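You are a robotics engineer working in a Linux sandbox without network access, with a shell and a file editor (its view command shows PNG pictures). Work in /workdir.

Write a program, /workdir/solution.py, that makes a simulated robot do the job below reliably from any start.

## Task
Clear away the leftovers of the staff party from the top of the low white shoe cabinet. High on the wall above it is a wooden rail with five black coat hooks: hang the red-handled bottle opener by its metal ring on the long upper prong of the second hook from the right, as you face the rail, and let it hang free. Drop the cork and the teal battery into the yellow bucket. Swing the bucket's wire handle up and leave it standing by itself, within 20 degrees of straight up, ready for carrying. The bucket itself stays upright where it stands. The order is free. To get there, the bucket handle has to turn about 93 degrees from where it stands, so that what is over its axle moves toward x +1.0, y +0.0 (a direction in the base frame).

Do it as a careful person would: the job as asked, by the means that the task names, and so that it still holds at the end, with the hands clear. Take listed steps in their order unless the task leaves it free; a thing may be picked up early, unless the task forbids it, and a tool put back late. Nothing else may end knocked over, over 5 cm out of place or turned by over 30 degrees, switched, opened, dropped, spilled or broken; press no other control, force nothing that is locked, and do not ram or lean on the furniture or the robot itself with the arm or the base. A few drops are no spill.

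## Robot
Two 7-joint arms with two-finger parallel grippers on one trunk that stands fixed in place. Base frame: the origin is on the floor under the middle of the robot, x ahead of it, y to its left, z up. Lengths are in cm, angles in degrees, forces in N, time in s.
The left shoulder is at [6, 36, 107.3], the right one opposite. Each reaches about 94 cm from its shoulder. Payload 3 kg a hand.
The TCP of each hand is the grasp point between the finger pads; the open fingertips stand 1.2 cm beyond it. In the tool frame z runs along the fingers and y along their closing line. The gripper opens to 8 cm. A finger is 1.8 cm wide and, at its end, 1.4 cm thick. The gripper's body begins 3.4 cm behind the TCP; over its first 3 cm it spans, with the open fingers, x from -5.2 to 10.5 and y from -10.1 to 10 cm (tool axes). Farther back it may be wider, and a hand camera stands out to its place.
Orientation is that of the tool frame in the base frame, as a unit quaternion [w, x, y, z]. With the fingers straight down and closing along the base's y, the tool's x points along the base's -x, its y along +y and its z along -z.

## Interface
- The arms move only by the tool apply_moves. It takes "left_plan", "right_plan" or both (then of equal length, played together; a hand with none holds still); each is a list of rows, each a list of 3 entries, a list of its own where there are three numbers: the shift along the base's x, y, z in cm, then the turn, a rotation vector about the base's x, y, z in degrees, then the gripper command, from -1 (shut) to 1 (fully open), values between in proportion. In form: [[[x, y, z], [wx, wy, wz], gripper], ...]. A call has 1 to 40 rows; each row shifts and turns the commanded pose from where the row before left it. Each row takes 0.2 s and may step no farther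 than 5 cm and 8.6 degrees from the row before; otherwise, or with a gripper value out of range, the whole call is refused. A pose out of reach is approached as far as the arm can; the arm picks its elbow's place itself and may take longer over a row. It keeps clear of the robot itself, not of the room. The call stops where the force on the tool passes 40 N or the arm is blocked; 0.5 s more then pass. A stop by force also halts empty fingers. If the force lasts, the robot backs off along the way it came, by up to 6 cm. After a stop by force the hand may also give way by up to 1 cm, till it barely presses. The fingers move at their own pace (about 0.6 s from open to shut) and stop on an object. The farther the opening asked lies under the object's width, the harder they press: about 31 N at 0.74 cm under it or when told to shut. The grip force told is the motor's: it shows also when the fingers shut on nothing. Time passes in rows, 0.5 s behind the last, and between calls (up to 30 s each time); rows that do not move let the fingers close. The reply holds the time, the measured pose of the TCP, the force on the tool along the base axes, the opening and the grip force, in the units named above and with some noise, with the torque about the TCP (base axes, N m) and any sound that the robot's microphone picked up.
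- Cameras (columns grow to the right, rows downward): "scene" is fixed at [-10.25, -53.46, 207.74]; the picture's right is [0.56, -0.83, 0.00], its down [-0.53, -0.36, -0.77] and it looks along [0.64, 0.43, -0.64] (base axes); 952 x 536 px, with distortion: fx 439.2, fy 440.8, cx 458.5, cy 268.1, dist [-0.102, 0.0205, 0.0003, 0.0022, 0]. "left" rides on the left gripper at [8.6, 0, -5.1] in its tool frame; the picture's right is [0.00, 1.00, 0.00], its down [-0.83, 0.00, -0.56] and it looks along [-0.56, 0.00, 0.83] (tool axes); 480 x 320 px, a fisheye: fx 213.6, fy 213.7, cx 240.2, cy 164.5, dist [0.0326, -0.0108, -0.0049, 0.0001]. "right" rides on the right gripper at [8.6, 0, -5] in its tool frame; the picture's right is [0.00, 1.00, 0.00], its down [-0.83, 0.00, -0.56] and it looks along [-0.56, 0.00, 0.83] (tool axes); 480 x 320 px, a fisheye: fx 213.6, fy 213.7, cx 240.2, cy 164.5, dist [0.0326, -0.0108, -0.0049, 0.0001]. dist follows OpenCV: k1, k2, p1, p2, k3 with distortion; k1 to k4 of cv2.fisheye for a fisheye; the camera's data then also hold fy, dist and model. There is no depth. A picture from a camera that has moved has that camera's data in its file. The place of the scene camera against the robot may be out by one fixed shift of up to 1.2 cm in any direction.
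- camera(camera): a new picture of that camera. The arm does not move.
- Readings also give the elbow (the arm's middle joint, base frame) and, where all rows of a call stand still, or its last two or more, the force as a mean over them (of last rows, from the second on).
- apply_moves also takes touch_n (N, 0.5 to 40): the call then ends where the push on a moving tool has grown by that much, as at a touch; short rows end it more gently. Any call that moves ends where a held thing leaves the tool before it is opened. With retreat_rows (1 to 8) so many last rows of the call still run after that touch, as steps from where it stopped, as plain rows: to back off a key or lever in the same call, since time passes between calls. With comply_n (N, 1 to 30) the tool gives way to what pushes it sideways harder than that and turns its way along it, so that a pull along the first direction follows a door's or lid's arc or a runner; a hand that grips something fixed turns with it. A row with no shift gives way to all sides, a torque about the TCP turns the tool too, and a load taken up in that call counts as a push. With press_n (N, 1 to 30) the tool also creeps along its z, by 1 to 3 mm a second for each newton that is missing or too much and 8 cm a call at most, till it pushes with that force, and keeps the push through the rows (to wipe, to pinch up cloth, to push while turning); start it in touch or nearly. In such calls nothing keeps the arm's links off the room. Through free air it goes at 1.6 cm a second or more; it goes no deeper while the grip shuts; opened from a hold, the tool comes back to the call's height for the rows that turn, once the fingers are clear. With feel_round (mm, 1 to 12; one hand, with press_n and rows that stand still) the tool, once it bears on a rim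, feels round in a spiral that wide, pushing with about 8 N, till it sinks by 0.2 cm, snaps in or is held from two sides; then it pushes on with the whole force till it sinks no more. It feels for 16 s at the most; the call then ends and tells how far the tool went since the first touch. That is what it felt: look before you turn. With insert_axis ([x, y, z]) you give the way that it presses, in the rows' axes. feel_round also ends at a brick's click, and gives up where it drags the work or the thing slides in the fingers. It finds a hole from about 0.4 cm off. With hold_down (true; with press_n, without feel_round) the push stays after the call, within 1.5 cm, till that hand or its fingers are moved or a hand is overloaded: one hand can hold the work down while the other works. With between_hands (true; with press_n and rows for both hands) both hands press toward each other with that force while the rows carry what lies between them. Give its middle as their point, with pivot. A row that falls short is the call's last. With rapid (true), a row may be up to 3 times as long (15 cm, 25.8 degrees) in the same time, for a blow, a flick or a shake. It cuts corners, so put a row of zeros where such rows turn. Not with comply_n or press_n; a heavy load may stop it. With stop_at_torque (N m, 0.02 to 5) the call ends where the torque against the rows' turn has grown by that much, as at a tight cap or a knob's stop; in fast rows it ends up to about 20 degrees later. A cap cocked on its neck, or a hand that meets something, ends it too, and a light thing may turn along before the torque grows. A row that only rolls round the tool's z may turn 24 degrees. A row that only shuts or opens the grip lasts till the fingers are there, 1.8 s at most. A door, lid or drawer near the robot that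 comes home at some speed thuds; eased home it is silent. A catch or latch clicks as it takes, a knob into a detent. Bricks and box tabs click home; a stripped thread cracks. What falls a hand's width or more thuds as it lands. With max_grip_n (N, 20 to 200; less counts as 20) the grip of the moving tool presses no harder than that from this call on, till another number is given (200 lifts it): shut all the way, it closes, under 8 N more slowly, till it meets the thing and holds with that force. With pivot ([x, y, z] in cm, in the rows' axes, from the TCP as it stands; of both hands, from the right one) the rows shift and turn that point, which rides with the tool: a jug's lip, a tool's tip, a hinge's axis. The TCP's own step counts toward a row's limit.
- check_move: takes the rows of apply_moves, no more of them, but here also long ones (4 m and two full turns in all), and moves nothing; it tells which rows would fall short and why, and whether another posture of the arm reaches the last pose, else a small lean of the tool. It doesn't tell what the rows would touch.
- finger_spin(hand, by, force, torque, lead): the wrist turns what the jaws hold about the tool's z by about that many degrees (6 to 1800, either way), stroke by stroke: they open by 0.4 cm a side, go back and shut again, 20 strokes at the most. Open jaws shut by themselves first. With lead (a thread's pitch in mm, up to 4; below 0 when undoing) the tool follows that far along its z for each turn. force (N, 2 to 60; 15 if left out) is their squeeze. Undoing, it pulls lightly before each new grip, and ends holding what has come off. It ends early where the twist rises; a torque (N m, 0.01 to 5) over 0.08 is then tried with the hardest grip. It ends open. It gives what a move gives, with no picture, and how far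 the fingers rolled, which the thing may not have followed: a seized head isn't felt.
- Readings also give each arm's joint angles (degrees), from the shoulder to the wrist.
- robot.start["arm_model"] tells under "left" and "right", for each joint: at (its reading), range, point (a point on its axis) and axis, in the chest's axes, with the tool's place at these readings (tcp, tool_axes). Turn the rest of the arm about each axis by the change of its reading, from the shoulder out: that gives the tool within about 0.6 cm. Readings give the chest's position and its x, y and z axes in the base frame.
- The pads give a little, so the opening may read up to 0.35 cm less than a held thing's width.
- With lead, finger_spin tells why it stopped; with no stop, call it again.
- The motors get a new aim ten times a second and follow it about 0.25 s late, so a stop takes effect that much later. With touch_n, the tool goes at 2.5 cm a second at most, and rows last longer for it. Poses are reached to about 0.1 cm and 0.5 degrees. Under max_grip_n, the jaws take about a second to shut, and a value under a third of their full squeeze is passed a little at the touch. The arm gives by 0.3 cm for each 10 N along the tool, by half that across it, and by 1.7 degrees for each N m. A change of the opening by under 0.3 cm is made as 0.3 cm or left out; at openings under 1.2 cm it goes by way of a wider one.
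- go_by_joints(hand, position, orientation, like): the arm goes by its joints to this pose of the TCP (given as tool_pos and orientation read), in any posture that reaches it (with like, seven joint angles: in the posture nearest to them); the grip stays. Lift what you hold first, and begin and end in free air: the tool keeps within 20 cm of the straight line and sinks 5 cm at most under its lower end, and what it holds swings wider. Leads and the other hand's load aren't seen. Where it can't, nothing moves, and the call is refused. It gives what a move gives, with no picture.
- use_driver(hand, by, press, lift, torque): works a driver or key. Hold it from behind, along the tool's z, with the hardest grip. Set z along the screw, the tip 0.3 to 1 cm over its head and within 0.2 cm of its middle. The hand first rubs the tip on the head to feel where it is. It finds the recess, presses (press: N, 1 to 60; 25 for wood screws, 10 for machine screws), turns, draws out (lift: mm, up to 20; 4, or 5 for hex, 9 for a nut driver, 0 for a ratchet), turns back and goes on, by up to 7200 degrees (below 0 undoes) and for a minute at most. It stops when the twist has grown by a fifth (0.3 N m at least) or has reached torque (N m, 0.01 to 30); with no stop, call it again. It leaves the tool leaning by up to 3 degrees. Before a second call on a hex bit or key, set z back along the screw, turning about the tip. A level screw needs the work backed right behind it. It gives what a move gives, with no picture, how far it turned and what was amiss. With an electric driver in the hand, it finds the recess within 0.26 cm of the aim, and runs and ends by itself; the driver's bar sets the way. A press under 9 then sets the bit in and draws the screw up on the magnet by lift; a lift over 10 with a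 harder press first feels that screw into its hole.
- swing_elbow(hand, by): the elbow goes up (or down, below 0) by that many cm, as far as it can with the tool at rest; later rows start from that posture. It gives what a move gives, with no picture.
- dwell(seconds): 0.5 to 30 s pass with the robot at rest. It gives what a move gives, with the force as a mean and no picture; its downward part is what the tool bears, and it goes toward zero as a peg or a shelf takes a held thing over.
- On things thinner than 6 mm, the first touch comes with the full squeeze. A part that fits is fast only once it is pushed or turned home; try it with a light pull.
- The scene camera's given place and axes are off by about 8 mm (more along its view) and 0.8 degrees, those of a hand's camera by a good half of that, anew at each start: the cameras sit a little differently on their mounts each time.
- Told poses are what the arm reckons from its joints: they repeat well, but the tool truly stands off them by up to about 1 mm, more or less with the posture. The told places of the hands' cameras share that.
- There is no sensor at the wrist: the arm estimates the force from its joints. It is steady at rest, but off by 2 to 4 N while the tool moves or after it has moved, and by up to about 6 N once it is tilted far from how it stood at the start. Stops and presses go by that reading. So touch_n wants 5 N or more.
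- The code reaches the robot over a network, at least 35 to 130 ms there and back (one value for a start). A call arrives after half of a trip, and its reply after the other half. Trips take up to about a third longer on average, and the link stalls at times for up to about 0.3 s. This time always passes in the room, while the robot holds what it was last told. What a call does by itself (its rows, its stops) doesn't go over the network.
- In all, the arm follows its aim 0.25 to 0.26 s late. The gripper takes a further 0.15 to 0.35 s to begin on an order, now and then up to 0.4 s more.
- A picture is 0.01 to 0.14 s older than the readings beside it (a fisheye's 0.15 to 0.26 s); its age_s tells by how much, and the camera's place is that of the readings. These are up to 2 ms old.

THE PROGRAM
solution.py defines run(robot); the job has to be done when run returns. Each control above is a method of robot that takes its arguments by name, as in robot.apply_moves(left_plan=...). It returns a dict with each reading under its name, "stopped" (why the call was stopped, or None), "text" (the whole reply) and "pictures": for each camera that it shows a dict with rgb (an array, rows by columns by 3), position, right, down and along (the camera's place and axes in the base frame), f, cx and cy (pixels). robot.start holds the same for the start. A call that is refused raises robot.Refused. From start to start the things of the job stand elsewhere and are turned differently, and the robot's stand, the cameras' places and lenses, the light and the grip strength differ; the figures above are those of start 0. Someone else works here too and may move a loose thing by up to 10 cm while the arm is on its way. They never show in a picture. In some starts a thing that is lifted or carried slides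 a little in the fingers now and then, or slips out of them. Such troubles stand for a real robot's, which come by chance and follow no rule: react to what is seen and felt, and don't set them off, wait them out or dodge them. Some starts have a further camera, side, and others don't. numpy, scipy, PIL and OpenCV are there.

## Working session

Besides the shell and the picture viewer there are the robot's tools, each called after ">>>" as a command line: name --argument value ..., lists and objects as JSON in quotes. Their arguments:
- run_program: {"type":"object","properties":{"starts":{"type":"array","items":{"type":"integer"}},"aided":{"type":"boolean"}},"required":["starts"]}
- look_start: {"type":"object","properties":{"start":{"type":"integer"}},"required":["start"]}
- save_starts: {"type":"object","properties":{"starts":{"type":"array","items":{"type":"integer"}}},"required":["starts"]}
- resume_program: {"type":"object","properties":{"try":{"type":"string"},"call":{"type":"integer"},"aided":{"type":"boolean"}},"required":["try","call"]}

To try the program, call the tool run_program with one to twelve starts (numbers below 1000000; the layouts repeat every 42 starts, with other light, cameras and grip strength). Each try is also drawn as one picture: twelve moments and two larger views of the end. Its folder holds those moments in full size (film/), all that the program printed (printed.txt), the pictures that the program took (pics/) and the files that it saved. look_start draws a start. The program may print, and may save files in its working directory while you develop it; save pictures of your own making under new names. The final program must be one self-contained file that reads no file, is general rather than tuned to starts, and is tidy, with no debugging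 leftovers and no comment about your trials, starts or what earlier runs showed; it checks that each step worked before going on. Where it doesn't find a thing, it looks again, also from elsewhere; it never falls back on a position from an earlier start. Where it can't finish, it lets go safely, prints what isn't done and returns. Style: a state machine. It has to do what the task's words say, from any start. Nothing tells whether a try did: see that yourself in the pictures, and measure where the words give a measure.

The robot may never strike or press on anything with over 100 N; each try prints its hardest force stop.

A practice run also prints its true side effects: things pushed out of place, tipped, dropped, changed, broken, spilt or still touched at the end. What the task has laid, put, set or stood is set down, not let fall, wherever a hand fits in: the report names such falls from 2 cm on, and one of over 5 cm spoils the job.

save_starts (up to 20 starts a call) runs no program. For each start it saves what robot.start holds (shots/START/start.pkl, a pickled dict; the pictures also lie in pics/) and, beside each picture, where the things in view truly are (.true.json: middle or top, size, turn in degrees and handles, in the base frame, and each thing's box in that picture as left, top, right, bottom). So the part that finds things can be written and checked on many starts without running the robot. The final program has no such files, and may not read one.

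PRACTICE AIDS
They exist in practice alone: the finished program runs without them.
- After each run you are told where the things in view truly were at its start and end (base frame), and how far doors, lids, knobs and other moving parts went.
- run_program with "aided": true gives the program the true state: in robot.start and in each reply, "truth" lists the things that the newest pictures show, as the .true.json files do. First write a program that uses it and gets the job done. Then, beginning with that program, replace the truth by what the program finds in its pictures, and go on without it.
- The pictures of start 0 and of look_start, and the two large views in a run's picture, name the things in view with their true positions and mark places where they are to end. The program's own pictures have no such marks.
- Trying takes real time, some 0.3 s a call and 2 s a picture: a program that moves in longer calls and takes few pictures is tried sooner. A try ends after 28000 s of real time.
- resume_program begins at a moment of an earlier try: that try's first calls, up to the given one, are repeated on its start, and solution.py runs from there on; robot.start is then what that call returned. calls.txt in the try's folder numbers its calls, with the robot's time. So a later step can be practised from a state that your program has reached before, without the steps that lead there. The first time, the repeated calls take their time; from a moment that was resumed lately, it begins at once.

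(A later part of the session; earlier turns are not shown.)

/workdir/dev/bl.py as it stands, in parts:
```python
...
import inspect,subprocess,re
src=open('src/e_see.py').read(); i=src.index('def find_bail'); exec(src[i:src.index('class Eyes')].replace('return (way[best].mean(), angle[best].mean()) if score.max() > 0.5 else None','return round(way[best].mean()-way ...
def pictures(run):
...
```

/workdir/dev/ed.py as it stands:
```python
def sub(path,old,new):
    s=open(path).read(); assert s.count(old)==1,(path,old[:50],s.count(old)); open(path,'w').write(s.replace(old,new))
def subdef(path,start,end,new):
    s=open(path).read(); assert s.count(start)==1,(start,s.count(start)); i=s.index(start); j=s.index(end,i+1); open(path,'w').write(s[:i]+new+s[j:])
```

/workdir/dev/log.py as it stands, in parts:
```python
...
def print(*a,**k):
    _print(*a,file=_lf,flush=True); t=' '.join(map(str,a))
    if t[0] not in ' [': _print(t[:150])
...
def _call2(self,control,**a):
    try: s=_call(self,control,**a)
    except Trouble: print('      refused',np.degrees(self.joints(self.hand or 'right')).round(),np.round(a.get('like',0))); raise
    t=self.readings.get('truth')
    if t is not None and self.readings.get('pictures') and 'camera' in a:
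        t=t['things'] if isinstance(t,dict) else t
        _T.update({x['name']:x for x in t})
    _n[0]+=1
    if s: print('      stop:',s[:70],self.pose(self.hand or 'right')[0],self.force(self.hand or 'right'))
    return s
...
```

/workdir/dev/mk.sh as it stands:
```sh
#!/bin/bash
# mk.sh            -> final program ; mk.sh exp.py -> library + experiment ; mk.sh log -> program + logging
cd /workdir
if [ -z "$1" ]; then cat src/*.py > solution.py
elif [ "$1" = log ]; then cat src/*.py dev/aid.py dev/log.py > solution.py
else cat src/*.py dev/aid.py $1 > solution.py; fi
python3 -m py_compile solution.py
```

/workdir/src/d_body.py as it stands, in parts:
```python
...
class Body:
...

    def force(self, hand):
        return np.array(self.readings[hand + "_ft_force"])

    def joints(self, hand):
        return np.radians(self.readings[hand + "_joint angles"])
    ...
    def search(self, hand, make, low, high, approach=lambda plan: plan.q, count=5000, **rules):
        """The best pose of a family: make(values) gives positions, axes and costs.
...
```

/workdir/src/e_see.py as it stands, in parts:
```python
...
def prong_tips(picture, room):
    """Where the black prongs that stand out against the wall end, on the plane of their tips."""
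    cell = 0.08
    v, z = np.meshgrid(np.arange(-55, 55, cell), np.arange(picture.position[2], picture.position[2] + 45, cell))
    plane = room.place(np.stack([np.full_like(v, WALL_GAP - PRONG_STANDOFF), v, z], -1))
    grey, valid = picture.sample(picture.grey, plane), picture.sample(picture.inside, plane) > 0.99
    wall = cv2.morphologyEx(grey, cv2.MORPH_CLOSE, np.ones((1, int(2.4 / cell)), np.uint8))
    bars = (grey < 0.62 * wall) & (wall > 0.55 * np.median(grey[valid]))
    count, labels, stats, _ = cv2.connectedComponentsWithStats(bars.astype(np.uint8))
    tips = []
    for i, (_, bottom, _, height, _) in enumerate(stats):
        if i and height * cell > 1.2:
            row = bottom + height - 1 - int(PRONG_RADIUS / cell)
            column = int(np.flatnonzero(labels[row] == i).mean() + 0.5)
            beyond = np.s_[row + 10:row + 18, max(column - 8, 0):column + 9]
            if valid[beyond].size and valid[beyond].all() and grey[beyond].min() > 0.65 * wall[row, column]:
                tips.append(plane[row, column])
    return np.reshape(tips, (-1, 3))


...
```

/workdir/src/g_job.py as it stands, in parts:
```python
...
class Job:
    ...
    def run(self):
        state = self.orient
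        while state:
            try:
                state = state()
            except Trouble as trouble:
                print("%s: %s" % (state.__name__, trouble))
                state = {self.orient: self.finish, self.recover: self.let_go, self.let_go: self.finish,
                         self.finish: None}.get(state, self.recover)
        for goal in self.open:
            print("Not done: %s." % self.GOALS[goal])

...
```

```bash
cd /workdir; sed -n 331,700p src/g_job.py
```

```text
        if not easy and self.strokes < 24 and any(self.stroke(name) for name in grasps):
            self.strokes += 1
            return self.rake
        if not any(grasps.values()):
            return self.hang
        self.defer()
        return self.lay_down

    def lay_down(self):
        """Puts the thing back on the cabinet; the opener so that it can be grasped for hanging."""
        body, room, hand = self.body, self.room, self.body.hand
        rules, plan = {"skip": ("load",), "need": 0.4, "want": 1.2}, None

        def approach(plan):
            return body.back_off(plan, 7 * UP, skip=("load",))

        if self.goal == "opener":
            grasps, low, high = self.useful_grasp()(self.rest)
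            p, rot, _ = grasps((low + high)[None] / 2)
            wanted = self.rest.seen_from(p[0], rot[0])
            shoulder = body.arms[self.hanger].shoulder

            def can_lay(next_grasp):
                nonlocal plan
                make = laying_places(room, self.rest, self.gripped, shoulder)[0]
                if self.way_in(next_grasp) is not None:
                    plan = body.search(hand, make, next_grasp.values, next_grasp.values, approach, count=1, **rules)
                return plan and plan.before

            body.search(self.hanger, *laying_places(room, self.rest, wanted, shoulder), can_lay,
                        opening=GRASP_OPENING, skip=("load",))
        plan = plan or body.search(hand, *laying_places(room, self.rest, self.gripped, body.arms[hand].shoulder),
                                   approach, **rules)
        if plan is None:
            raise Trouble("no place to lay the %s down" % self.goal)
        body.travel(hand, plan.before)
        body.glide(hand, [(plan.p + 1.5 * UP, plan.rot)], 1.0, touch_n=7)
        body.glide(hand, [(plan.p - 0.6 * UP, plan.rot)], 0.25, touch_n=6)
        room.things[self.goal] = self.gripped.moved(plan.p, plan.rot)
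        body.release()
        body.shift(hand, 6 * UP)
        return self.choose

    # -- states: the bucket

    def drop(self):
        """Lowers the thing into the bucket and lets it go there."""
        body, room, hand = self.body, self.room, self.body.hand

        def approach(plan):
            return body.back_off(plan, (plan.values[-1] + 8) * UP, skip=("hollow",), need=1.0)

        for _ in range(3):
            plan = body.search(hand, *dropping_places(room), approach, skip=("hollow",), need=1.4, want=3.0)
            if plan is None:
                raise Trouble("the bucket is out of reach")
            body.travel(hand, plan.before)
            bucket = find_bucket([self.eyes.snap(hand)])
            if bucket is not None and np.linalg.norm(bucket - room.bucket) < 1.3:
                break
            self.view_bucket()
        if body.width(hand) < 1.0:
            raise Trouble("the %s has slipped out" % self.goal)
        self.move([(plan.p, plan.rot)], 1.0, touch_n=8)
        body.release(3.3)
        self.move([(plan.p + self.entry(plan), plan.rot)])
        return self.check_bucket

    def check_bucket(self):
        """Looks whether the thing lies in the bucket."""
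        if shows_in_bucket(self.view_bucket(), self.room, self.goal):
            return self.achieved()
        picture = self.eyes.look(self.room.bucket, (0, 180), (-84, 6), (42, 5))
        if shows_in_bucket(picture, self.room, self.goal):
            return self.achieved()
        raise Trouble("the %s does not show in the bucket" % self.goal)

    def swing(self):
        """Pushes the handle's grip from below along its arc until it stands straight up."""
        body, room = self.body, self.room
        front = self.eyes.look(room.bail_point(BAIL_REST), (0, 60), (-35, 20), (32, 6))
        self.place_bucket([front, self.view_bucket()])
        seen = find_bail(front, room, bearing(room.bail_way) + np.arange(-45, 46), BAIL_REST + np.arange(-8, 9))
        if seen is None:
            return self.check_handle
        room.bail_way, room.bail_angle = heading(seen[0]), BAIL_REST
        angles = np.r_[100:-1:-4.0, -1.0]

        def arc(plan, angles):
            return list(zip(*swinging_poses(room, angles, np.tile(plan.values, (len(angles), 1)))))

        def approach(plan):
            if body.trace(plan.hand, plan.q, arc(plan, angles[1:]), 0, ("bail", "hollow"), 0.0) is None:
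                return None
            ways = [unit(room.bail_way - plan.rot[:, 2])] + [heading(seen[0] + veer) for veer in (55, -55, 80, -80)]
            return body.back_off(plan, np.array(ways) * [[4], [5], [5], [7], [7]], 0, ("bail",))

        plan = body.search_both(*swings(room, angles[0]), approach, opening=0, skip=("bail",), need=0.2, want=0.6)
        if plan is None:
            raise Trouble("the handle is out of reach")
        self.go(plan)
        self.move(arc(plan, angles), 0.6)
        room.bail_angle = 0.0
        p, rot = arc(plan, np.array([9.0]))[0]
        self.move([(p, rot), (p + 6 * unit(room.bail_way - rot[:, 2]), rot)], 0.8)
        return self.check_handle

    def check_handle(self):
        """Measures from above how the handle stands, once it has had time to fall."""
        room = self.room
        self.body.grip(self.body.hand, 8)
        self.body.call(self.body.robot.dwell, seconds=3)
        for azimuth in (0, 90):
            picture = self.eyes.look(room.bail_point(0), (azimuth, 180), (-84, 6), (22, 5))
            self.place_bucket([picture])
            seen = find_bail(picture, room, [bearing(room.bail_way)], np.arange(-40, 41))
            if seen and abs(seen[1]) < 14:
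                return self.achieved()
        raise Trouble("the handle does not show upright")

    # -- states: the hook

    def hang(self):
        """Threads the ring onto the prong, and lets go once a light pull shows that it is on."""
        body, room, hand = self.body, self.room, self.body.hand
        way = prong_way(room)
        seat = self.tip - 3.3 * way
        for _ in range(4):
            expected = body.held
            plan = body.search(hand, *threading_poses(room, seat, expected),
                               lambda plan: body.back_off(plan, 9 * way, skip=("load",)), skip=("load",))
            if plan is None:
                return self.lay_down
            body.travel(hand, plan.before)
            held = find_held_opener(self.eyes.snap(hand), *body.pose(hand), expected)
            if held is None:
                raise Trouble("the opener does not show in the fingers")
            body.held = held
            if np.linalg.norm(held.ring() - expected.ring()) < 0.8:
                break
        p = seat - plan.rot @ held.ring()
        outside = (p + 8 * way, plan.rot)
        self.move([(p + 5.5 * way, plan.rot)], 1.0)
        body.glide(hand, [(p, plan.rot)], 0.5, touch_n=7)
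        reached = body.pose(hand)[0]
        if np.linalg.norm(reached - p) < 1.0:
            pull = -plan.rot @ held.along
            caught = body.shift(hand, 2.0 * pull, 0.2, touch_n=5.5)
            if caught and body.width(hand) > 1.0 and (body.pose(hand)[0] - reached) @ pull < 1.7:
                body.release(3.3)
                body.shift(hand, -8 * plan.rot[:, 2], 1.5)
                return self.check_hook
            body.glide(hand, [(reached, plan.rot)], 0.5)
        self.move([outside], 0.5)
        raise Trouble("the ring did not go onto the prong")

    def check_hook(self):
        """Looks whether the opener hangs from the upper prong."""
        for azimuth in (0, 25):
            picture = self.eyes.look(self.tip - 8 * UP, (azimuth, 20), (0, 25), (25, 6))
            if shows_on_hook(picture, self.room, self.tip):
                return self.achieved()
        raise Trouble("the opener does not show on the hook")

    # -- states: troubles and the end

    def recover(self):
        """Goes on with a thing that is still held; else gets the hand free for a new try."""
        body, hand = self.body, self.body.hand
        body.call(body.robot.dwell, seconds=2)
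        if body.held and body.width(hand) > 1.0:
            self.setbacks += 1
            if self.setbacks > 5:
                return self.let_go
            return self.carry_on() if self.setbacks <= 3 else self.lay_down
        if body.held:
            self.room.things[self.goal], body.held = self.rest, None
        if hand:
            body.grip(hand, max(body.opening[hand], GRASP_OPENING))
        return self.choose

    def let_go(self):
        """Lowers a thing that can be brought nowhere until it touches, and opens the fingers."""
        body = self.body
        if body.held:
            p, rot = body.pose(body.hand)
            body.glide(body.hand, [(p * [1, 1, 0] + TOP * UP, rot)], 0.5, touch_n=7)
            body.release()
            body.shift(body.hand, 6 * UP)
        return self.choose

    def finish(self):
        self.body.park()
        return None


def run(robot):
    Job(robot).run()
```

```bash
cd /workdir; python3 - <<'E'
import sys; sys.path.insert(0,'dev')
from ed import sub
sub('src/d_body.py','''    def force(self, hand):
        return np.array(self.readings[hand + "_ft_force"])

''','')
sub('src/e_see.py','count, labels, stats, _ = cv2.connectedComponentsWithStats','_, labels, stats, _ = cv2.connectedComponentsWithStats')
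sub('dev/log.py',"self.force(self.hand or 'right'))","self.readings[(self.hand or 'right')+'_ft_force'])")
E
grep -n "\.force(" src/*.py dev/log.py dev/sim.py dev/aid.py dev/fake.py; dev/mk.sh log; python3 -m pyflakes solution.py 2>&1 | head; awk 'length>120' src/*.py | wc -l
```

```text
dev/aid.py:15:    p,R=b.pose(h); print(tag,'t',b.readings['clock'],'p',p,'loc',b.room.local(p),'z',R[:,2],'F',b.force(h),'w',b.width(h),'q',np.degrees(b.joints(h)).round(),b.readings['stopped'])
python3.13: No module named pyflakes
0
```

>>> run_program --starts '[65,66,67,68,69,70,71,72,73,74,75,76]'

```text
start 65: the program ran to its end; ended at 240 s after 144 calls; force stops 0; side effects: none; picture: runs/024_start65/film.png
truly, at the start (base frame, cm): bottle opener middle [75.2, 22.1, 51.2], turned 26.0 degrees; fourth coat hooks hook top [76.7, 35.7, 166.8], turned -45.0 degrees; battery middle [53.7, 26.0, 52.4], turned 163.0 degrees; bucket middle [49.5, 49.5, 63.2], turned -45.0 degrees; cork middle [69.4, 27.1, 51.7], turned 158.0 degrees; bucket handle middle [40.1, 40.1, 73.8], turned to 93.0 degrees (shut 93.0, open -93.0)
truly, at the end (base frame, cm): bottle opener middle [74.9, 33.7, 161.1], turned 32.0 degrees; fourth coat hooks hook top [76.7, 35.7, 166.8], turned -45.0 degrees; battery middle [46.4, 49.5, 52.8], turned -156.0 degrees; bucket middle [49.7, 49.8, 63.2], turned -45.0 degrees; bucket handle middle [49.5, 49.6, 87.8], turned to 1.3 degrees (shut 93.0, open -93.0)
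truly, parts that move: bucket handle turns from 93 (shut) to -93 (open) degrees: 93 at the start, 1.3 to 93 on the way, 1.3 at the end; shoe cabinet flap turns from 0 (shut) to 90 (open) degrees: -0 at the start, -0 to -0 on the way, -0 at the end
END cpu 29

start 66: the program ran to its end; ended at 286 s after 175 calls; force stops 0; side effects: none; picture: runs/024_start66/film.png
truly, at the start (base frame, cm): bottle opener middle [79.3, -24.4, 51.2], turned 84.0 degrees; fourth coat hooks hook top [84.5, -14.0, 166.8], turned -90.0 degrees; battery middle [69.5, -23.3, 52.4], turned 64.0 degrees; bucket middle [75.0, 15.0, 63.2], turned -90.0 degrees; bucket handle middle [61.7, 15.0, 73.8], turned to 93.0 degrees (shut 93.0, open -93.0); key cabinet door middle [65.1, 69.8, 148.0], turned to 0.0 degrees (shut 0.0, open 105.0)
truly, at the end (base frame, cm): bottle opener middle [81.6, -14.1, 161.3], turned 5.0 degrees; fourth coat hooks hook top [84.5, -14.0, 166.8], turned -90.0 degrees; battery middle [73.8, 13.7, 51.7], turned -69.0 degrees; bucket middle [76.1, 14.9, 63.2], turned -90.0 degrees; cork middle [75.9, 22.9, 51.5], turned 151.0 degrees; bucket handle middle [75.3, 14.9, 87.8], turned to 3.4 degrees (shut 93.0, open -93.0); key cabinet door middle [65.1, 69.8, 148.0], turned to 0.0 degrees (shut 0.0, open 105.0)
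truly, parts that move: bucket handle turns from 93 (shut) to -93 (open) degrees: 93 at the start, 3.4 to 93 on the way, 3.4 at the end; key cabinet door turns from 0 (shut) to 105 (open) degrees: 0 at the start, 0 to 0 on the way, 0 at the end; shoe cabinet flap turns from 0 (shut) to 90 (open) degrees: -0 at the start, -0 to -0 on the way, -0 at the end
END cpu 35 lay_down

start 67: the program ran to its end; ended at 407 s after 244 calls; force stops 0; side effects: none; picture: runs/024_start67/film.png
truly, at the start (base frame, cm): bottle opener middle [77.6, -7.1, 51.2], turned 135.0 degrees; fourth coat hooks hook top [79.5, -9.0, 166.8], turned -90.0 degrees; battery middle [59.8, 2.8, 52.4], turned 105.0 degrees; bucket middle [70.0, 20.0, 63.2], turned -90.0 degrees; cork middle [75.8, -20.3, 51.7], turned -15.0 degrees; bucket handle middle [56.7, 20.0, 73.8], turned to 93.0 degrees (shut 93.0, open -93.0); key cabinet door middle [60.1, 74.8, 148.0], turned to 0.0 degrees (shut 0.0, open 105.0)
truly, at the end (base frame, cm): bottle opener middle [77.6, -7.7, 161.1], turned -14.0 degrees; fourth coat hooks hook top [79.5, -9.0, 166.8], turned -90.0 degrees; battery middle [70.7, 20.6, 51.7], turned -158.0 degrees; bucket middle [70.5, 19.9, 63.2], turned -90.0 degrees; cork middle [61.8, 20.4, 51.5], turned -2.0 degrees; bucket handle middle [70.4, 19.9, 87.8], turned to 0.6 degrees (shut 93.0, open -93.0); key cabinet door middle [60.1, 74.8, 148.0], turned to 0.0 degrees (shut 0.0, open 105.0)
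truly, parts that move: bucket handle turns from 93 (shut) to -93 (open) degrees: 93 at the start, 0.6 to 93 on the way, 0.6 at the end; key cabinet door turns from 0 (shut) to 105 (open) degrees: 0 at the start, 0 to 0 on the way, 0 at the end; shoe cabinet flap turns from 0 (shut) to 90 (open) degrees: -0 at the start, -0 to -0 on the way, -0 at the end
drop: stopped (right hand): the held thing left the tool; the commanded pose is now the measured one
grasp: stopped in row 6 (right hand): the held thing left the tool; the commanded pose is now the measured one
grasp: stopped in row 6 (right hand): the held thing left the tool; the commanded pose is now the measured one
END cpu 55 drag lay_down

start 68: the program ran to its end; ended at 297 s after 185 calls; force stops 0; side effects: none; picture: runs/024_start68/film.png
truly, at the start (base frame, cm): bottle opener middle [69.8, -41.3, 51.2], turned 126.0 degrees; fourth coat hooks hook top [79.5, -34.0, 166.8], turned -90.0 degrees; battery middle [61.2, -24.3, 52.4], turned 67.0 degrees; bucket middle [70.0, -5.0, 63.2], turned -90.0 degrees; cork middle [73.0, -54.3, 51.7], turned 148.0 degrees; bucket handle middle [56.7, -5.0, 73.8], turned to 93.0 degrees (shut 93.0, open -93.0); key cabinet door middle [60.1, 49.8, 148.0], turned to 0.0 degrees (shut 0.0, open 105.0)
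truly, at the end (base frame, cm): bottle opener middle [77.0, -34.4, 161.1], turned -18.0 degrees; fourth coat hooks hook top [79.5, -34.0, 166.8], turned -90.0 degrees; battery middle [67.8, -4.6, 51.7], turned 53.0 degrees; bucket middle [70.6, -5.2, 63.2], turned -90.0 degrees; cork middle [78.5, -4.6, 51.5], turned -90.0 degrees; bucket handle middle [70.4, -5.2, 87.8], turned to 0.7 degrees (shut 93.0, open -93.0); key cabinet door middle [60.1, 49.8, 148.0], turned to 0.0 degrees (shut 0.0, open 105.0)
truly, parts that move: bucket handle turns from 93 (shut) to -93 (open) degrees: 93 at the start, 0.7 to 93 on the way, 0.7 at the end; key cabinet door turns from 0 (shut) to 105 (open) degrees: 0 at the start, 0 to 0 on the way, 0 at the end; shoe cabinet flap turns from 0 (shut) to 90 (open) degrees: -0 at the start, -0 to -0 on the way, -0 at the end
grasp: the fingers missed the battery
END cpu 33 lay_down

start 69: the program ran to its end; ended at 310 s after 184 calls; force stops 0; side effects: none; picture: runs/024_start69/film.png
truly, at the start (base frame, cm): bottle opener middle [65.1, 34.2, 51.2], turned -62.0 degrees; fourth coat hooks hook top [73.2, 39.2, 166.8], turned -45.0 degrees; battery middle [68.2, 46.4, 52.4], turned -49.0 degrees; bucket middle [46.0, 53.0, 63.2], turned -45.0 degrees; cork middle [78.0, 26.9, 51.7], turned -43.0 degrees; bucket handle middle [36.6, 43.6, 73.8], turned to 93.0 degrees (shut 93.0, open -93.0)
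truly, at the end (base frame, cm): bottle opener middle [71.2, 37.2, 161.3], turned 40.0 degrees; fourth coat hooks hook top [73.2, 39.2, 166.8], turned -45.0 degrees; battery middle [43.9, 51.1, 51.7], turned -85.0 degrees; bucket middle [46.0, 53.7, 63.2], turned -46.0 degrees; cork middle [42.5, 61.7, 51.5], turned 119.0 degrees; bucket handle middle [45.5, 53.2, 87.8], turned to 2.8 degrees (shut 93.0, open -93.0)
truly, parts that move: bucket handle turns from 93 (shut) to -93 (open) degrees: 93 at the start, 2.8 to 93 on the way, 2.8 at the end; shoe cabinet flap turns from 0 (shut) to 90 (open) degrees: -0 at the start, -0 to -0 on the way, -0 at the end
END cpu 36 lay_down

start 70: the program ran to its end; ended at 299 s after 176 calls; force stops 0; side effects: none; picture: runs/024_start70/film.png
truly, at the start (base frame, cm): bottle opener middle [68.4, -4.7, 51.2], turned 130.0 degrees; fourth coat hooks hook top [74.5, -4.0, 166.8], turned -90.0 degrees; battery middle [68.5, 6.8, 52.4], turned 113.0 degrees; bucket middle [65.0, 25.0, 63.2], turned -90.0 degrees; cork middle [72.2, -19.6, 51.7], turned -99.0 degrees; bucket handle middle [51.7, 25.0, 73.8], turned to 93.0 degrees (shut 93.0, open -93.0)
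truly, at the end (base frame, cm): bottle opener middle [72.1, -4.4, 161.2], turned -17.0 degrees; fourth coat hooks hook top [74.5, -4.0, 166.8], turned -90.0 degrees; battery middle [61.4, 22.8, 52.8], turned -95.0 degrees; bucket middle [64.9, 24.5, 63.2], turned -90.0 degrees; cork middle [67.9, 28.4, 51.5], turned 150.0 degrees; bucket handle middle [64.4, 24.5, 87.8], turned to 2.1 degrees (shut 93.0, open -93.0)
truly, parts that move: bucket handle turns from 93 (shut) to -93 (open) degrees: 93 at the start, 2.1 to 93 on the way, 2.1 at the end; shoe cabinet flap turns from 0 (shut) to 90 (open) degrees: -0 at the start, -0 to -0 on the way, -0 at the end
END cpu 40 lay_down

start 71: the program ran to its end; ended at 266 s after 161 calls; force stops 0; side effects: none; picture: runs/024_start71/film.png
truly, at the start (base frame, cm): bottle opener middle [69.5, -28.4, 51.2], turned 178.0 degrees; fourth coat hooks hook top [79.5, -29.0, 166.8], turned -90.0 degrees; battery middle [82.6, -34.6, 52.4], turned -38.0 degrees; bucket middle [70.0, 0.0, 63.2], turned -90.0 degrees; cork middle [73.0, -40.0, 51.7], turned 179.0 degrees; bucket handle middle [56.7, 0.0, 73.8], turned to 93.0 degrees (shut 93.0, open -93.0); key cabinet door middle [60.1, 54.8, 148.0], turned to 0.0 degrees (shut 0.0, open 105.0)
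truly, at the end (base frame, cm): bottle opener middle [76.6, -29.1, 161.3], turned -1.0 degrees; fourth coat hooks hook top [79.5, -29.0, 166.8], turned -90.0 degrees; battery middle [75.0, -0.6, 51.7], turned -89.0 degrees; bucket middle [70.5, 0.0, 63.2], turned -90.0 degrees; cork middle [68.8, -4.3, 51.5], turned 121.0 degrees; bucket handle middle [70.3, 0.0, 87.8], turned to 0.7 degrees (shut 93.0, open -93.0); key cabinet door middle [60.1, 54.8, 148.0], turned to 0.0 degrees (shut 0.0, open 105.0)
truly, parts that move: bucket handle turns from 93 (shut) to -93 (open) degrees: 93 at the start, 0.7 to 93 on the way, 0.7 at the end; key cabinet door turns from 0 (shut) to 105 (open) degrees: 0 at the start, 0 to 0 on the way, 0 at the end; shoe cabinet flap turns from 0 (shut) to 90 (open) degrees: -0 at the start, -0 to -0 on the way, -0 at the end
END cpu 30 lay_down

start 72: the program ran to its end; ended at 304 s after 185 calls; force stops 0; side effects: none; picture: runs/024_start72/film.png
truly, at the start (base frame, cm): bottle opener middle [68.0, -34.2, 51.2], turned 159.0 degrees; fourth coat hooks hook top [84.5, -29.0, 166.8], turned -90.0 degrees; battery middle [75.7, -44.5, 52.4], turned -164.0 degrees; bucket middle [75.0, 0.0, 63.2], turned -90.0 degrees; cork middle [82.3, -41.1, 51.7], turned 101.0 degrees; bucket handle middle [61.7, 0.0, 73.8], turned to 93.0 degrees (shut 93.0, open -93.0); key cabinet door middle [65.1, 54.8, 148.0], turned to 0.0 degrees (shut 0.0, open 105.0)
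truly, at the end (base frame, cm): bottle opener middle [82.4, -30.4, 161.1], turned 23.0 degrees; fourth coat hooks hook top [84.5, -29.0, 166.8], turned -90.0 degrees; battery middle [79.1, 0.3, 51.7], turned -63.0 degrees; bucket middle [75.6, 0.0, 63.2], turned -90.0 degrees; cork middle [68.4, -3.7, 52.1], turned 80.0 degrees; bucket handle middle [75.3, 0.0, 87.8], turned to 1.1 degrees (shut 93.0, open -93.0); key cabinet door middle [65.1, 54.8, 148.0], turned to 0.0 degrees (shut 0.0, open 105.0)
truly, parts that move: bucket handle turns from 93 (shut) to -93 (open) degrees: 93 at the start, 1.1 to 93 on the way, 1.1 at the end; key cabinet door turns from 0 (shut) to 105 (open) degrees: 0 at the start, 0 to 0 on the way, 0 at the end; shoe cabinet flap turns from 0 (shut) to 90 (open) degrees: -0 at the start, -0 to -0 on the way, -0 at the end
grasp: stopped in row 5 (right hand): the held thing left the tool; the commanded pose is now the measured one
END cpu 34 lay_down

start 73: the program ran to its end; ended at 276 s after 168 calls; force stops 0; side effects: none; picture: runs/024_start73/film.png
truly, at the start (base frame, cm): bottle opener middle [74.0, -31.9, 51.2], turned 179.0 degrees; fourth coat hooks hook top [79.5, -29.0, 166.8], turned -90.0 degrees; battery middle [74.3, -22.5, 52.4], turned -132.0 degrees; bucket middle [70.0, 0.0, 63.2], turned -90.0 degrees; cork middle [81.0, -43.1, 51.7], turned 94.0 degrees; bucket handle middle [56.7, 0.0, 73.8], turned to 93.0 degrees (shut 93.0, open -93.0); key cabinet door middle [60.1, 54.8, 148.0], turned to 0.0 degrees (shut 0.0, open 105.0)
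truly, at the end (base frame, cm): bottle opener middle [77.2, -29.6, 161.2], turned -14.0 degrees; fourth coat hooks hook top [79.5, -29.0, 166.8], turned -90.0 degrees; bucket middle [70.7, 0.0, 63.2], turned -90.0 degrees; cork middle [70.6, -1.4, 52.1], turned -174.0 degrees; bucket handle middle [70.2, 0.0, 87.8], turned to 1.9 degrees (shut 93.0, open -93.0); key cabinet door middle [60.1, 54.8, 148.0], turned to 0.0 degrees (shut 0.0, open 105.0)
truly, parts that move: bucket handle turns from 93 (shut) to -93 (open) degrees: 93 at the start, 1.9 to 93 on the way, 1.9 at the end; key cabinet door turns from 0 (shut) to 105 (open) degrees: 0 at the start, 0 to 0 on the way, 0 at the end; shoe cabinet flap turns from 0 (shut) to 90 (open) degrees: -0 at the start, -0 to -0 on the way, -0 at the end
END cpu 31 lay_down

start 74: the program ran to its end; ended at 307 s after 190 calls; force stops 0; side effects: none; picture: runs/024_start74/film.png
truly, at the start (base frame, cm): bottle opener middle [66.7, -16.8, 51.2], turned -101.0 degrees; fourth coat hooks hook top [74.5, -4.0, 166.8], turned -90.0 degrees; battery middle [77.2, -10.4, 52.4], turned -102.0 degrees; bucket middle [65.0, 25.0, 63.2], turned -90.0 degrees; cork middle [63.7, 3.1, 51.7], turned -179.0 degrees; bucket handle middle [51.7, 25.0, 73.8], turned to 93.0 degrees (shut 93.0, open -93.0)
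truly, at the end (base frame, cm): bottle opener middle [71.7, -4.0, 161.3], turned 2.0 degrees; fourth coat hooks hook top [74.5, -4.0, 166.8], turned -90.0 degrees; battery middle [61.0, 22.8, 51.7], turned 146.0 degrees; bucket middle [65.2, 24.9, 63.2], turned -90.0 degrees; cork middle [66.7, 28.5, 52.1], turned -34.0 degrees; bucket handle middle [65.0, 24.9, 87.8], turned to 1.1 degrees (shut 93.0, open -93.0)
truly, parts that move: bucket handle turns from 93 (shut) to -93 (open) degrees: 93 at the start, 1.1 to 93 on the way, 1.1 at the end; shoe cabinet flap turns from 0 (shut) to 90 (open) degrees: -0 at the start, -0 to -0 on the way, -0 at the end
grasp: the fingers missed the opener
END cpu 35 lay_down

start 75: the program ran to its end; ended at 380 s after 225 calls; force stops 0; side effects: none; picture: runs/024_start75/film.png
truly, at the start (base frame, cm): bottle opener middle [81.4, -28.8, 51.2], turned 47.0 degrees; fourth coat hooks hook top [84.5, -14.0, 166.8], turned -90.0 degrees; battery middle [63.5, -14.4, 52.4], turned 164.0 degrees; bucket middle [75.0, 15.0, 63.2], turned -90.0 degrees; cork middle [66.9, -23.2, 51.7], turned 104.0 degrees; bucket handle middle [61.7, 15.0, 73.8], turned to 93.0 degrees (shut 93.0, open -93.0); key cabinet door middle [65.1, 69.8, 148.0], turned to 0.0 degrees (shut 0.0, open 105.0)
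truly, at the end (base frame, cm): bottle opener middle [81.9, -14.1, 161.1], turned 12.0 degrees; fourth coat hooks hook top [84.5, -14.0, 166.8], turned -90.0 degrees; battery middle [85.5, 6.4, 51.3], turned 77.0 degrees; bucket middle [76.0, 15.1, 63.2], turned -90.0 degrees; cork middle [80.1, 16.3, 51.5], turned -58.0 degrees; bucket handle middle [75.2, 15.1, 87.8], turned to 3.5 degrees (shut 93.0, open -93.0); key cabinet door middle [65.1, 69.8, 148.0], turned to 0.0 degrees (shut 0.0, open 105.0)
truly, parts that move: bucket handle turns from 93 (shut) to -93 (open) degrees: 93 at the start, 3.5 to 93 on the way, 3.5 at the end; key cabinet door turns from 0 (shut) to 105 (open) degrees: 0 at the start, 0 to 0 on the way, 0 at the end; shoe cabinet flap turns from 0 (shut) to 90 (open) degrees: -0 at the start, -0 to -0 on the way, -0 at the end
drop: stopped (right hand): the held thing left the tool; the commanded pose is now the measured one
hang: stopped (right hand): the held thing left the tool; the commanded pose is now the measured one
Not done: the battery is not in the bucket.
END cpu 65 put_off put_off put_off put_off put_off put_off

start 76: the program ran to its end; ended at 299 s after 182 calls; force stops 0; side effects: none; picture: runs/024_start76/film.png
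truly, at the start (base frame, cm): bottle opener middle [72.3, 21.5, 51.2], turned -48.0 degrees; fourth coat hooks hook top [76.7, 35.7, 166.8], turned -45.0 degrees; battery middle [58.5, 26.9, 52.4], turned -100.0 degrees; bucket middle [49.5, 49.5, 63.2], turned -45.0 degrees; cork middle [63.6, 19.8, 51.7], turned 167.0 degrees; bucket handle middle [40.1, 40.1, 73.8], turned to 93.0 degrees (shut 93.0, open -93.0)
truly, at the end (base frame, cm): bottle opener middle [74.9, 33.7, 161.1], turned 26.0 degrees; fourth coat hooks hook top [76.7, 35.7, 166.8], turned -45.0 degrees; battery middle [53.0, 51.5, 51.7], turned -47.0 degrees; bucket middle [49.6, 49.4, 63.2], turned -45.0 degrees; cork middle [42.7, 44.7, 52.4], turned 86.0 degrees; bucket handle middle [49.4, 49.1, 87.8], turned to 1.6 degrees (shut 93.0, open -93.0)
truly, parts that move: bucket handle turns from 93 (shut) to -93 (open) degrees: 93 at the start, 1.6 to 93 on the way, 1.6 at the end; shoe cabinet flap turns from 0 (shut) to 90 (open) degrees: -0 at the start, -0 to -0 on the way, -0 at the end
grasp: stopped in row 6 (left hand): the held thing left the tool; the commanded pose is now the measured one
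END cpu 37 lay_down
```

```bash
cd /workdir; cut -c1-200 runs/024_start75/log.txt | head -120; ls runs/024_start75/pics | head -60
```

```text
[0|0s|cpu 1] orient None None
      bucket 2 [75.47 14.96 50.  ]
      see battery 2 [ 63.41 -14.74  52.4 ] [0. 0. 1.]
      see cork None (2)
      see opener 2 [ 77.83 -32.9   50.83] [-0.64 -0.76 -0.07]
[0|0s|cpu 2] survey None None
      bucket 2 [75.29 14.54 50.  ]
      see battery 2 [ 63.35 -14.73  52.4 ] [0. 0. 1.]
      see cork 2 [ 66.63 -23.62  51.75] [0. 0. 1.]
      see opener 2 [ 81.19 -29.23  50.83] [ 0.7   0.71 -0.07]
[7|11s|cpu 4] locate battery right
      see battery 1 [ 63.23 -14.57  52.4 ] [0. 0. 1.]
      see battery 2 [ 63.35 -14.63  52.4 ] [0. 0. 1.]
      see battery 2 [ 63.35 -14.63  52.4 ] [0. 0. 1.]
      see cork 2 [ 66.69 -23.4   51.75] [0. 0. 1.]
      see opener 2 [ 81.4  -29.05  50.83] [ 0.71  0.7  -0.07]
[13|20s|cpu 6] reach battery right
      plan cylinder_grasps right ('0.1', [-103.0, 0.1, 1.4, 1.5, 0.0], [19, 74, 1, 87, -8, 20, -51])
      see battery 1 [ 63.35 -14.63  52.4 ] [0. 0. 1.]
[17|25s|cpu 6] grasp battery right
      grip 2.52
[21|33s|cpu 7] drop battery right
      plan dropping_places right ('1.9', [20.4, 7.3, 30.3, -113.6, 1.9, 0.9], [44, 73, -13, 58, -12, 23, -149])
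      stop: stopped (right hand): the held thing left the tool; the commanded pose [73.41 -0.84 85.91] [0.2, 2.1, 1.6]
drop: stopped (right hand): the held thing left the tool; the commanded pose is now the measured one
[24|40s|cpu 8] recover battery right
[26|44s|cpu 8] locate battery right
      see battery None (1)
      see battery None (1)
      see battery 1 [84.97  5.83 51.3 ] [ 0.99 -0.11  0.  ]
      plan Eyes left None
      see battery 2 [85.11  6.5  51.3 ] [ 0.98 -0.18  0.  ]
      see battery 2 [85.11  6.5  51.3 ] [ 0.98 -0.18  0.  ]
      see cork 2 [ 66.73 -23.44  51.75] [0. 0. 1.]
      see opener 2 [ 81.28 -29.13  50.83] [ 0.7   0.71 -0.07]
[43|70s|cpu 13] reach battery right
      plan cylinder_grasps right None
      plan cylinder_grasps left None
      plan cylinder_grasps right None
      plan cylinder_grasps left None
[43|70s|cpu 13] put_off battery right
[43|70s|cpu 13] locate cork right
      see cork 1 [ 66.56 -23.26  51.75] [0. 0. 1.]
      see cork 2 [ 66.67 -23.4   51.75] [0. 0. 1.]
      see cork 2 [ 66.67 -23.4   51.75] [0. 0. 1.]
      see opener 2 [ 81.24 -28.96  50.83] [ 0.69  0.72 -0.07]
      see battery 2 [85.11  6.13 51.3 ] [1.   0.03 0.  ]
[50|80s|cpu 15] reach cork right
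      plan cylinder_grasps right ('0.9', [-113.2, -0.2, -1.0, 1.1, 0.3], [12, 76, 0, 85, 2, 18, -57])
      see cork 1 [ 66.77 -23.47  51.75] [0. 0. 1.]
[53|84s|cpu 16] grasp cork right
      grip 2.07
[57|91s|cpu 16] drop cork right
      plan dropping_places right ('2.0', [34.0, 3.1, 28.7, -121.0, 0.9, 1.1], [25, 77, 18, 53, -39, 26, -158])
      bucket 1 [75.36 15.27 50.  ]
[65|108s|cpu 17] check_bucket cork right
      bucket 1 [75.27 15.2  50.  ]
[68|111s|cpu 18] find_hook opener right
      tip [ -7.92 -13.59 169.91] [ 81.62 -14.04 169.91] right
[85|137s|cpu 21] locate opener right
      see opener 1 [ 81.2  -28.84  50.83] [ 0.7   0.71 -0.07]
      see opener 2 [ 81.37 -28.9   50.83] [ 0.7   0.71 -0.07]
      see opener 2 [ 81.37 -28.9   50.83] [ 0.7   0.71 -0.07]
      see battery 2 [84.94  6.2  51.3 ] [ 1.   -0.07  0.  ]
[96|152s|cpu 24] reach opener right
      plan opener_grasps right ('4.8', [-1.0, 0.1, 47.0, -4.6, 0.8], [-3, 93, 5, 53, 89, 29, 50])
      see opener 1 [ 81.45 -28.7   50.83] [ 0.69  0.72 -0.07]
[102|161s|cpu 25] grasp opener right
      grip 2.18
[106|169s|cpu 25] rake opener right
      plan cylinder_grasps right None
      plan cylinder_grasps right None
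      plan raking_poses right None
[106|169s|cpu 26] hang opener right
      plan threading_poses right ('1.5', [1.8, 49.3, -0.1], [37, 21, -33, 58, -48, 8, -123])
      stop: stopped (right hand): the held thing left the tool; the commanded pose [ 76.72 -22.65  75.39] [-0.9, 1.8, -0.9]
hang: stopped (right hand): the held thing left the tool; the commanded pose is now the measured one
[107|174s|cpu 28] recover opener right
[109|178s|cpu 28] locate opener right
      see opener 1 [ 74.82 -12.58  50.83] [ 1.   -0.07 -0.07]
      see opener 2 [ 74.94 -12.69  50.83] [ 1.   -0.06 -0.07]
      see opener 2 [ 74.94 -12.69  50.83] [ 1.   -0.06 -0.07]
      see battery 2 [85.04  6.33 51.3 ] [ 1.   -0.06  0.  ]
[118|191s|cpu 30] reach opener right
      plan opener_grasps right ('4.2', [-1.0, -0.0, 46.8, -4.6, 0.7], [25, 86, -6, 64, -129, 20, -25])
      see opener 1 [ 75.06 -12.72  50.83] [ 1.   -0.07 -0.07]
[123|199s|cpu 31] grasp opener right
      grip 2.18
[127|207s|cpu 31] rake opener right
      plan cylinder_grasps right None
      plan cylinder_grasps right None
      plan raking_poses right None
[127|207s|cpu 32] hang opener right
      plan threading_poses right ('1.3', [0.4, 49.3, 0.7], [26, 20, -16, 55, -59, 12, -117])
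      held [4.62 0.15 8.87] was [5.6  0.1  8.16] None
      plan threading_poses right ('1.3', [5.0, 48.8, -3.3], [47, 29, -45, 60, 20, -12, -176])
      refused [  43.    4.  -23.   76.  -18.   -6. -162.] [  73.   -7.  -46.  101.   30.  -31. -207.]
      held [4.3  0.11 8.98] was [4.62 0.15 8.87] None
      stop: stopped in row 5 (right hand): the force on the tool changed by as muc [ 76.4  -14.59 159.85] [0.8, 0.4, 1.6]
[147|241s|cpu 35] check_hook opener right
[153|251s|cpu 36] locate battery right
      plan Eyes right ('7.0', [45.0, -50.9, 27.1, -40.5], [6, 85, 17, 58, 91, 42, 12])
      plan Eyes left ('11.0', [45.0, -46.1, 31.0, 32.6], [46, 88, -6, 51, -89, 63, -65])
      see battery 1 [85.02  6.45 51.3 ] [ 1.  -0.1  0. ]
      plan Eyes left None
      see battery 2 [85.01  6.56 51.3 ] [ 0.99 -0.13  0.  ]
      see battery 2 [85.01  6.56 51.3 ] [ 0.99 -0.13  0.  ]
[165|270s|cpu 41] reach battery right
      plan cylinder_grasps right None
      plan cylinder_grasps left None
      plan cylinder_grasps right None
      plan cylinder_grasps left None
[165|270s|cpu 41] put_off battery right
[165|270s|cpu 41] locate battery right
      plan Eyes right ('7.2', [45.0, -50.6, 26.9, -41.7], [7, 86, 15, 57, 92, 43, 11])
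      plan Eyes left ('11.3', [45.0, -45.8, 31.0, 32.8], [47, 88, -6, 51, -89, 63, -65])
      see battery 1 [85.11  6.52 51.3 ] [ 1.   -0.08  0.  ]
      plan Eyes left ('11.9', [72.7, -44.0, 29.0, 119.2], [42, 93, -22, 34, -24, 39, -176])
      see battery 2 [85.04  6.62 51.3 ] [ 0.99 -0.16  0.  ]
      see battery 2 [85.04  6.62 51.3 ] [ 0.99 -0.16  0.  ]
000_left.json
000_left.png
000_right.json
000_right.png
000_scene.json
000_scene.png
005_right.json
005_right.png
009_right.json
009_right.png
012_right.json
012_right.png
016_right.json
016_right.png
021_right.json
021_right.png
039_right.json
039_right.png
043_right.json
043_right.png
046_right.json
046_right.png
054_right.json
054_right.png
059_right.json
059_right.png
062_right.json
062_right.png
066_right.json
066_right.png
078_right.json
078_right.png
085_right.json
085_right.png
092_right.json
092_right.png
096_right.json
096_right.png
101_right.json
101_right.png
106_right.json
106_right.png
114_right.json
114_right.png
119_right.json
119_right.png
126_right.json
126_right.png
139_right.json
139_right.png
144_right.json
144_right.png
150_right.json
150_right.png
164_right.json
164_right.png
173_right.json
173_right.png
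185_right.json
185_right.png
```

View /workdir/runs/024_start75/film.png

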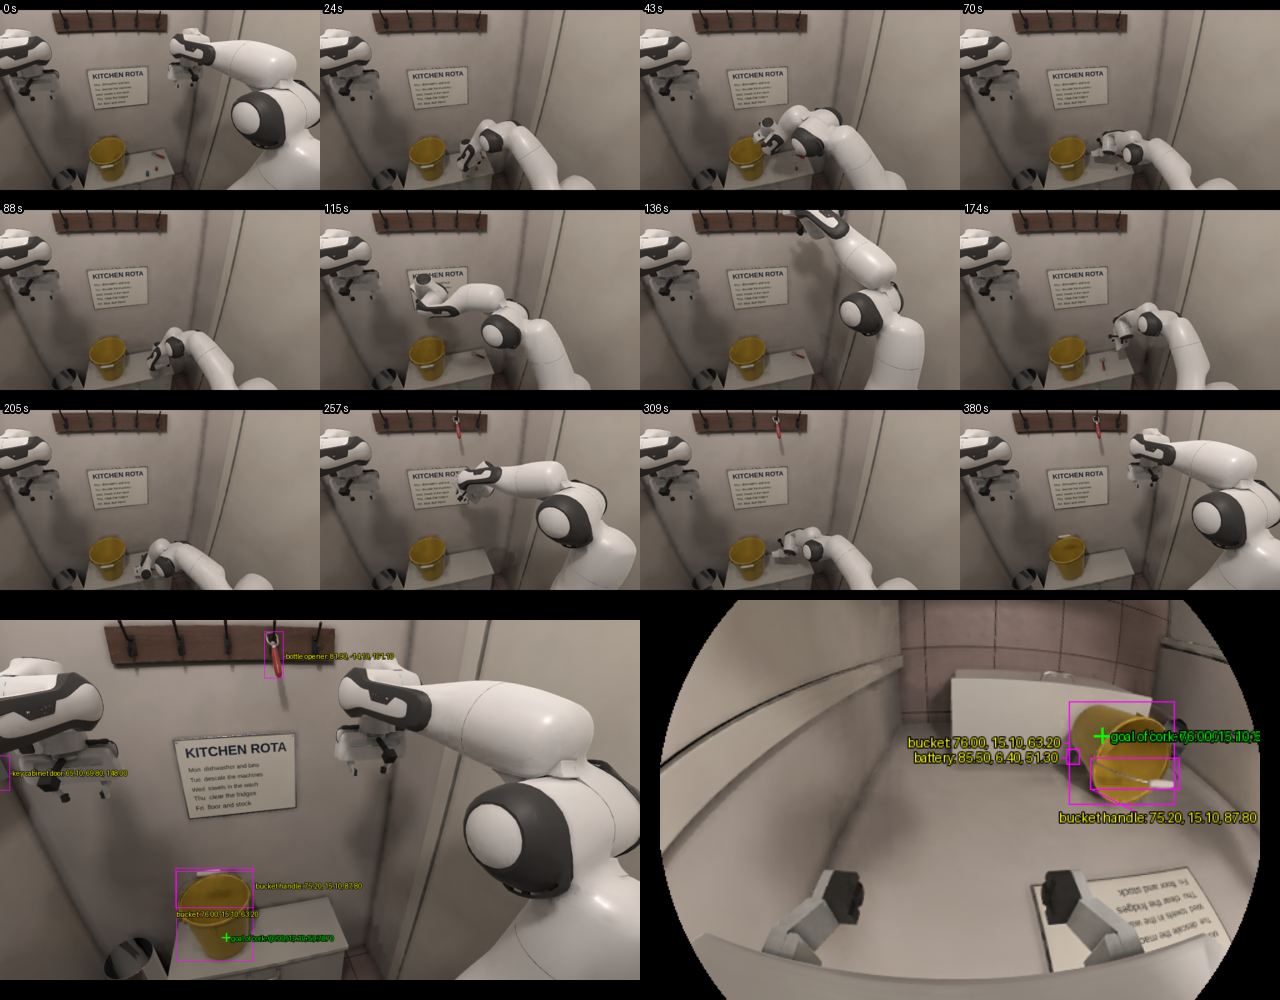

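```bash
cd /workdir; python3 - <<'E'
import glob,re,numpy as np
n=0
for f in sorted(glob.glob('runs/0[12][0-9]_start*/log.txt')):
    run=int(f[5:8])
    if run<19: continue
    n+=1
    L=open(f).read().split('\n'); st=None
    for i,l in enumerate(L):
        m=re.match(r'\[\d+\|.*?\] (\w+) (\w+)',l)
        if m: st=m.groups()
        if 'stop:' in l and 'left the tool' in l:
            p=np.array(re.search(r'\[([^\]]*)\]',l).group(1).split(),float)
            nxt=None
            for k in L[i:i+40]:
                m=re.match(r'\s+see %s \d \[([^\]]*)\]'%st[1],k)
                if m: nxt=np.array(m.group(1).split(),float); break
                if re.match(r'\[.*check_',k): nxt='check'; break
            if p[2]>62 or not isinstance(nxt,np.ndarray) or np.linalg.norm((nxt-p)[:2])>8:
                print(f[5:-8],st,p.round(0),nxt if not isinstance(nxt,np.ndarray) else (nxt-p)[:2].round(0))
print(n)
E
sed -n 18,30p runs/024_start75/calls.txt | cut -c1-200
```

```text
019_start30 ('hang', 'opener') [ 67. -40.  66.] [-3.  7.]
019_start40 ('grasp', 'opener') [62. 21. 56.] [2. 8.]
019_start40 ('rake', 'opener') [77. 24. 66.] [-1.  2.]
019_start40 ('rake', 'opener') [77. 24. 67.] [-2. -0.]
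019_start40 ('rake', 'opener') [79. 22. 67.] [ 2. -1.]
019_start40 ('hang', 'opener') [79. 10. 64.] [5. 4.]
020_start120 ('drop', 'cork') [59. -3. 75.] [16. 10.]
020_start78 ('rake', 'opener') [ 57. -14.  65.] [ 5. -3.]
020_start82 ('rake', 'opener') [75. 24. 66.] [5. 3.]
021_start162 ('drop', 'battery') [ 69. -12.  63.] [5. 1.]
021_start162 ('grasp', 'opener') [49. -5. 58.] check
021_start166 ('hang', 'opener') [ 70.  19. 146.] [8. 4.]
022_start162 ('drop', 'cork') [60. -3. 72.] [ 3. -2.]
022_start162 ('rake', 'opener') [62. -9. 64.] [ 5. -4.]
022_start44 ('drop', 'cork') [ 65. -11.  66.] [ 1. -7.]
022_start49 ('drop', 'cork') [ 65. -18.  82.] [-2. -4.]
022_start51 ('hang', 'opener') [ 71. -42.  70.] [3. 5.]
022_start51 ('hang', 'opener') [ 71. -41.  88.] [-6.  0.]
022_start52 ('drop', 'cork') [ 70. -14.  65.] [ 3. -3.]
023_start54 ('drop', 'battery') [59.  9. 84.] [  4. -36.]
023_start59 ('hang', 'opener') [ 70. -41.  68.] [-0.  7.]
023_start59 ('hang', 'opener') [ 70. -40.  75.] [-4.  4.]
023_start64 ('hang', 'opener') [72. 21. 67.] [-2. -3.]
024_start75 ('drop', 'battery') [73. -1. 86.] [12.  7.]
024_start75 ('hang', 'opener') [ 77. -23.  75.] [-2. 10.]
56
18 26.0 s apply_moves
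19 29.4 s apply_moves
20 31.6 s apply_moves
21 33.4 s apply_moves
22 35.7 s go_by_joints
23 37.8 s go_by_joints
24 40.0 s go_by_joints
25 42.6 s dwell
26 44.5 s apply_moves
27 47.4 s go_by_joints
28 49.5 s go_by_joints
29 51.8 s go_by_joints
30 52.9 s dwell
```

```bash
cd /workdir; python3 - <<'E'
import sys; sys.path.insert(0,'dev')
from ed import sub
sub('src/g_job.py','            except Trouble as trouble:\n                print("%s: %s"','            except (Trouble, ValueError) as trouble:    # a fit to a poor picture may raise the latter\n                print("%s: %s"')
E
sed -n 22,36p src/g_job.py; dev/mk.sh; wc -l solution.py; awk 'length>120' solution.py | wc -l; grep -n "open(\|truth\|pickle\|json\|import " solution.py
python3 - <<'E'
import ast,re,collections
s=open('/workdir/solution.py').read(); t=ast.parse(s)
names=[n.name for n in ast.walk(t) if isinstance(n,(ast.FunctionDef,ast.ClassDef))]
for n in t.body:
    if isinstance(n,ast.Assign):
        names+=[x.id for g in n.targets for x in ast.walk(g) if isinstance(x,ast.Name)]
c=collections.Counter(re.findall(r'\w+',s))
print('used once only:',[n for n in names if c[n]<2])
E
```

```text
        self.tip = self.hanger = None   # the prong's tip and the hand that goes there

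    def run(self):
        state = self.orient
        while state:
            try:
                state = state()
            except (Trouble, ValueError) as trouble:    # a fit to a poor picture may raise the latter
                print("%s: %s" % (state.__name__, trouble))
                state = {self.orient: self.finish, self.recover: self.let_go, self.let_go: self.finish,
                         self.finish: None}.get(state, self.recover)
        for goal in self.open:
            print("Not done: %s." % self.GOALS[goal])

    # -- helpers
1822 solution.py
0
6:import collections
7:import itertools
9:import cv2
10:import numpy as np
11:from scipy.optimize import least_squares, minimize
12:from scipy.sparse.csgraph import dijkstra
13:from scipy.spatial.transform import Rotation
used once only: []
```

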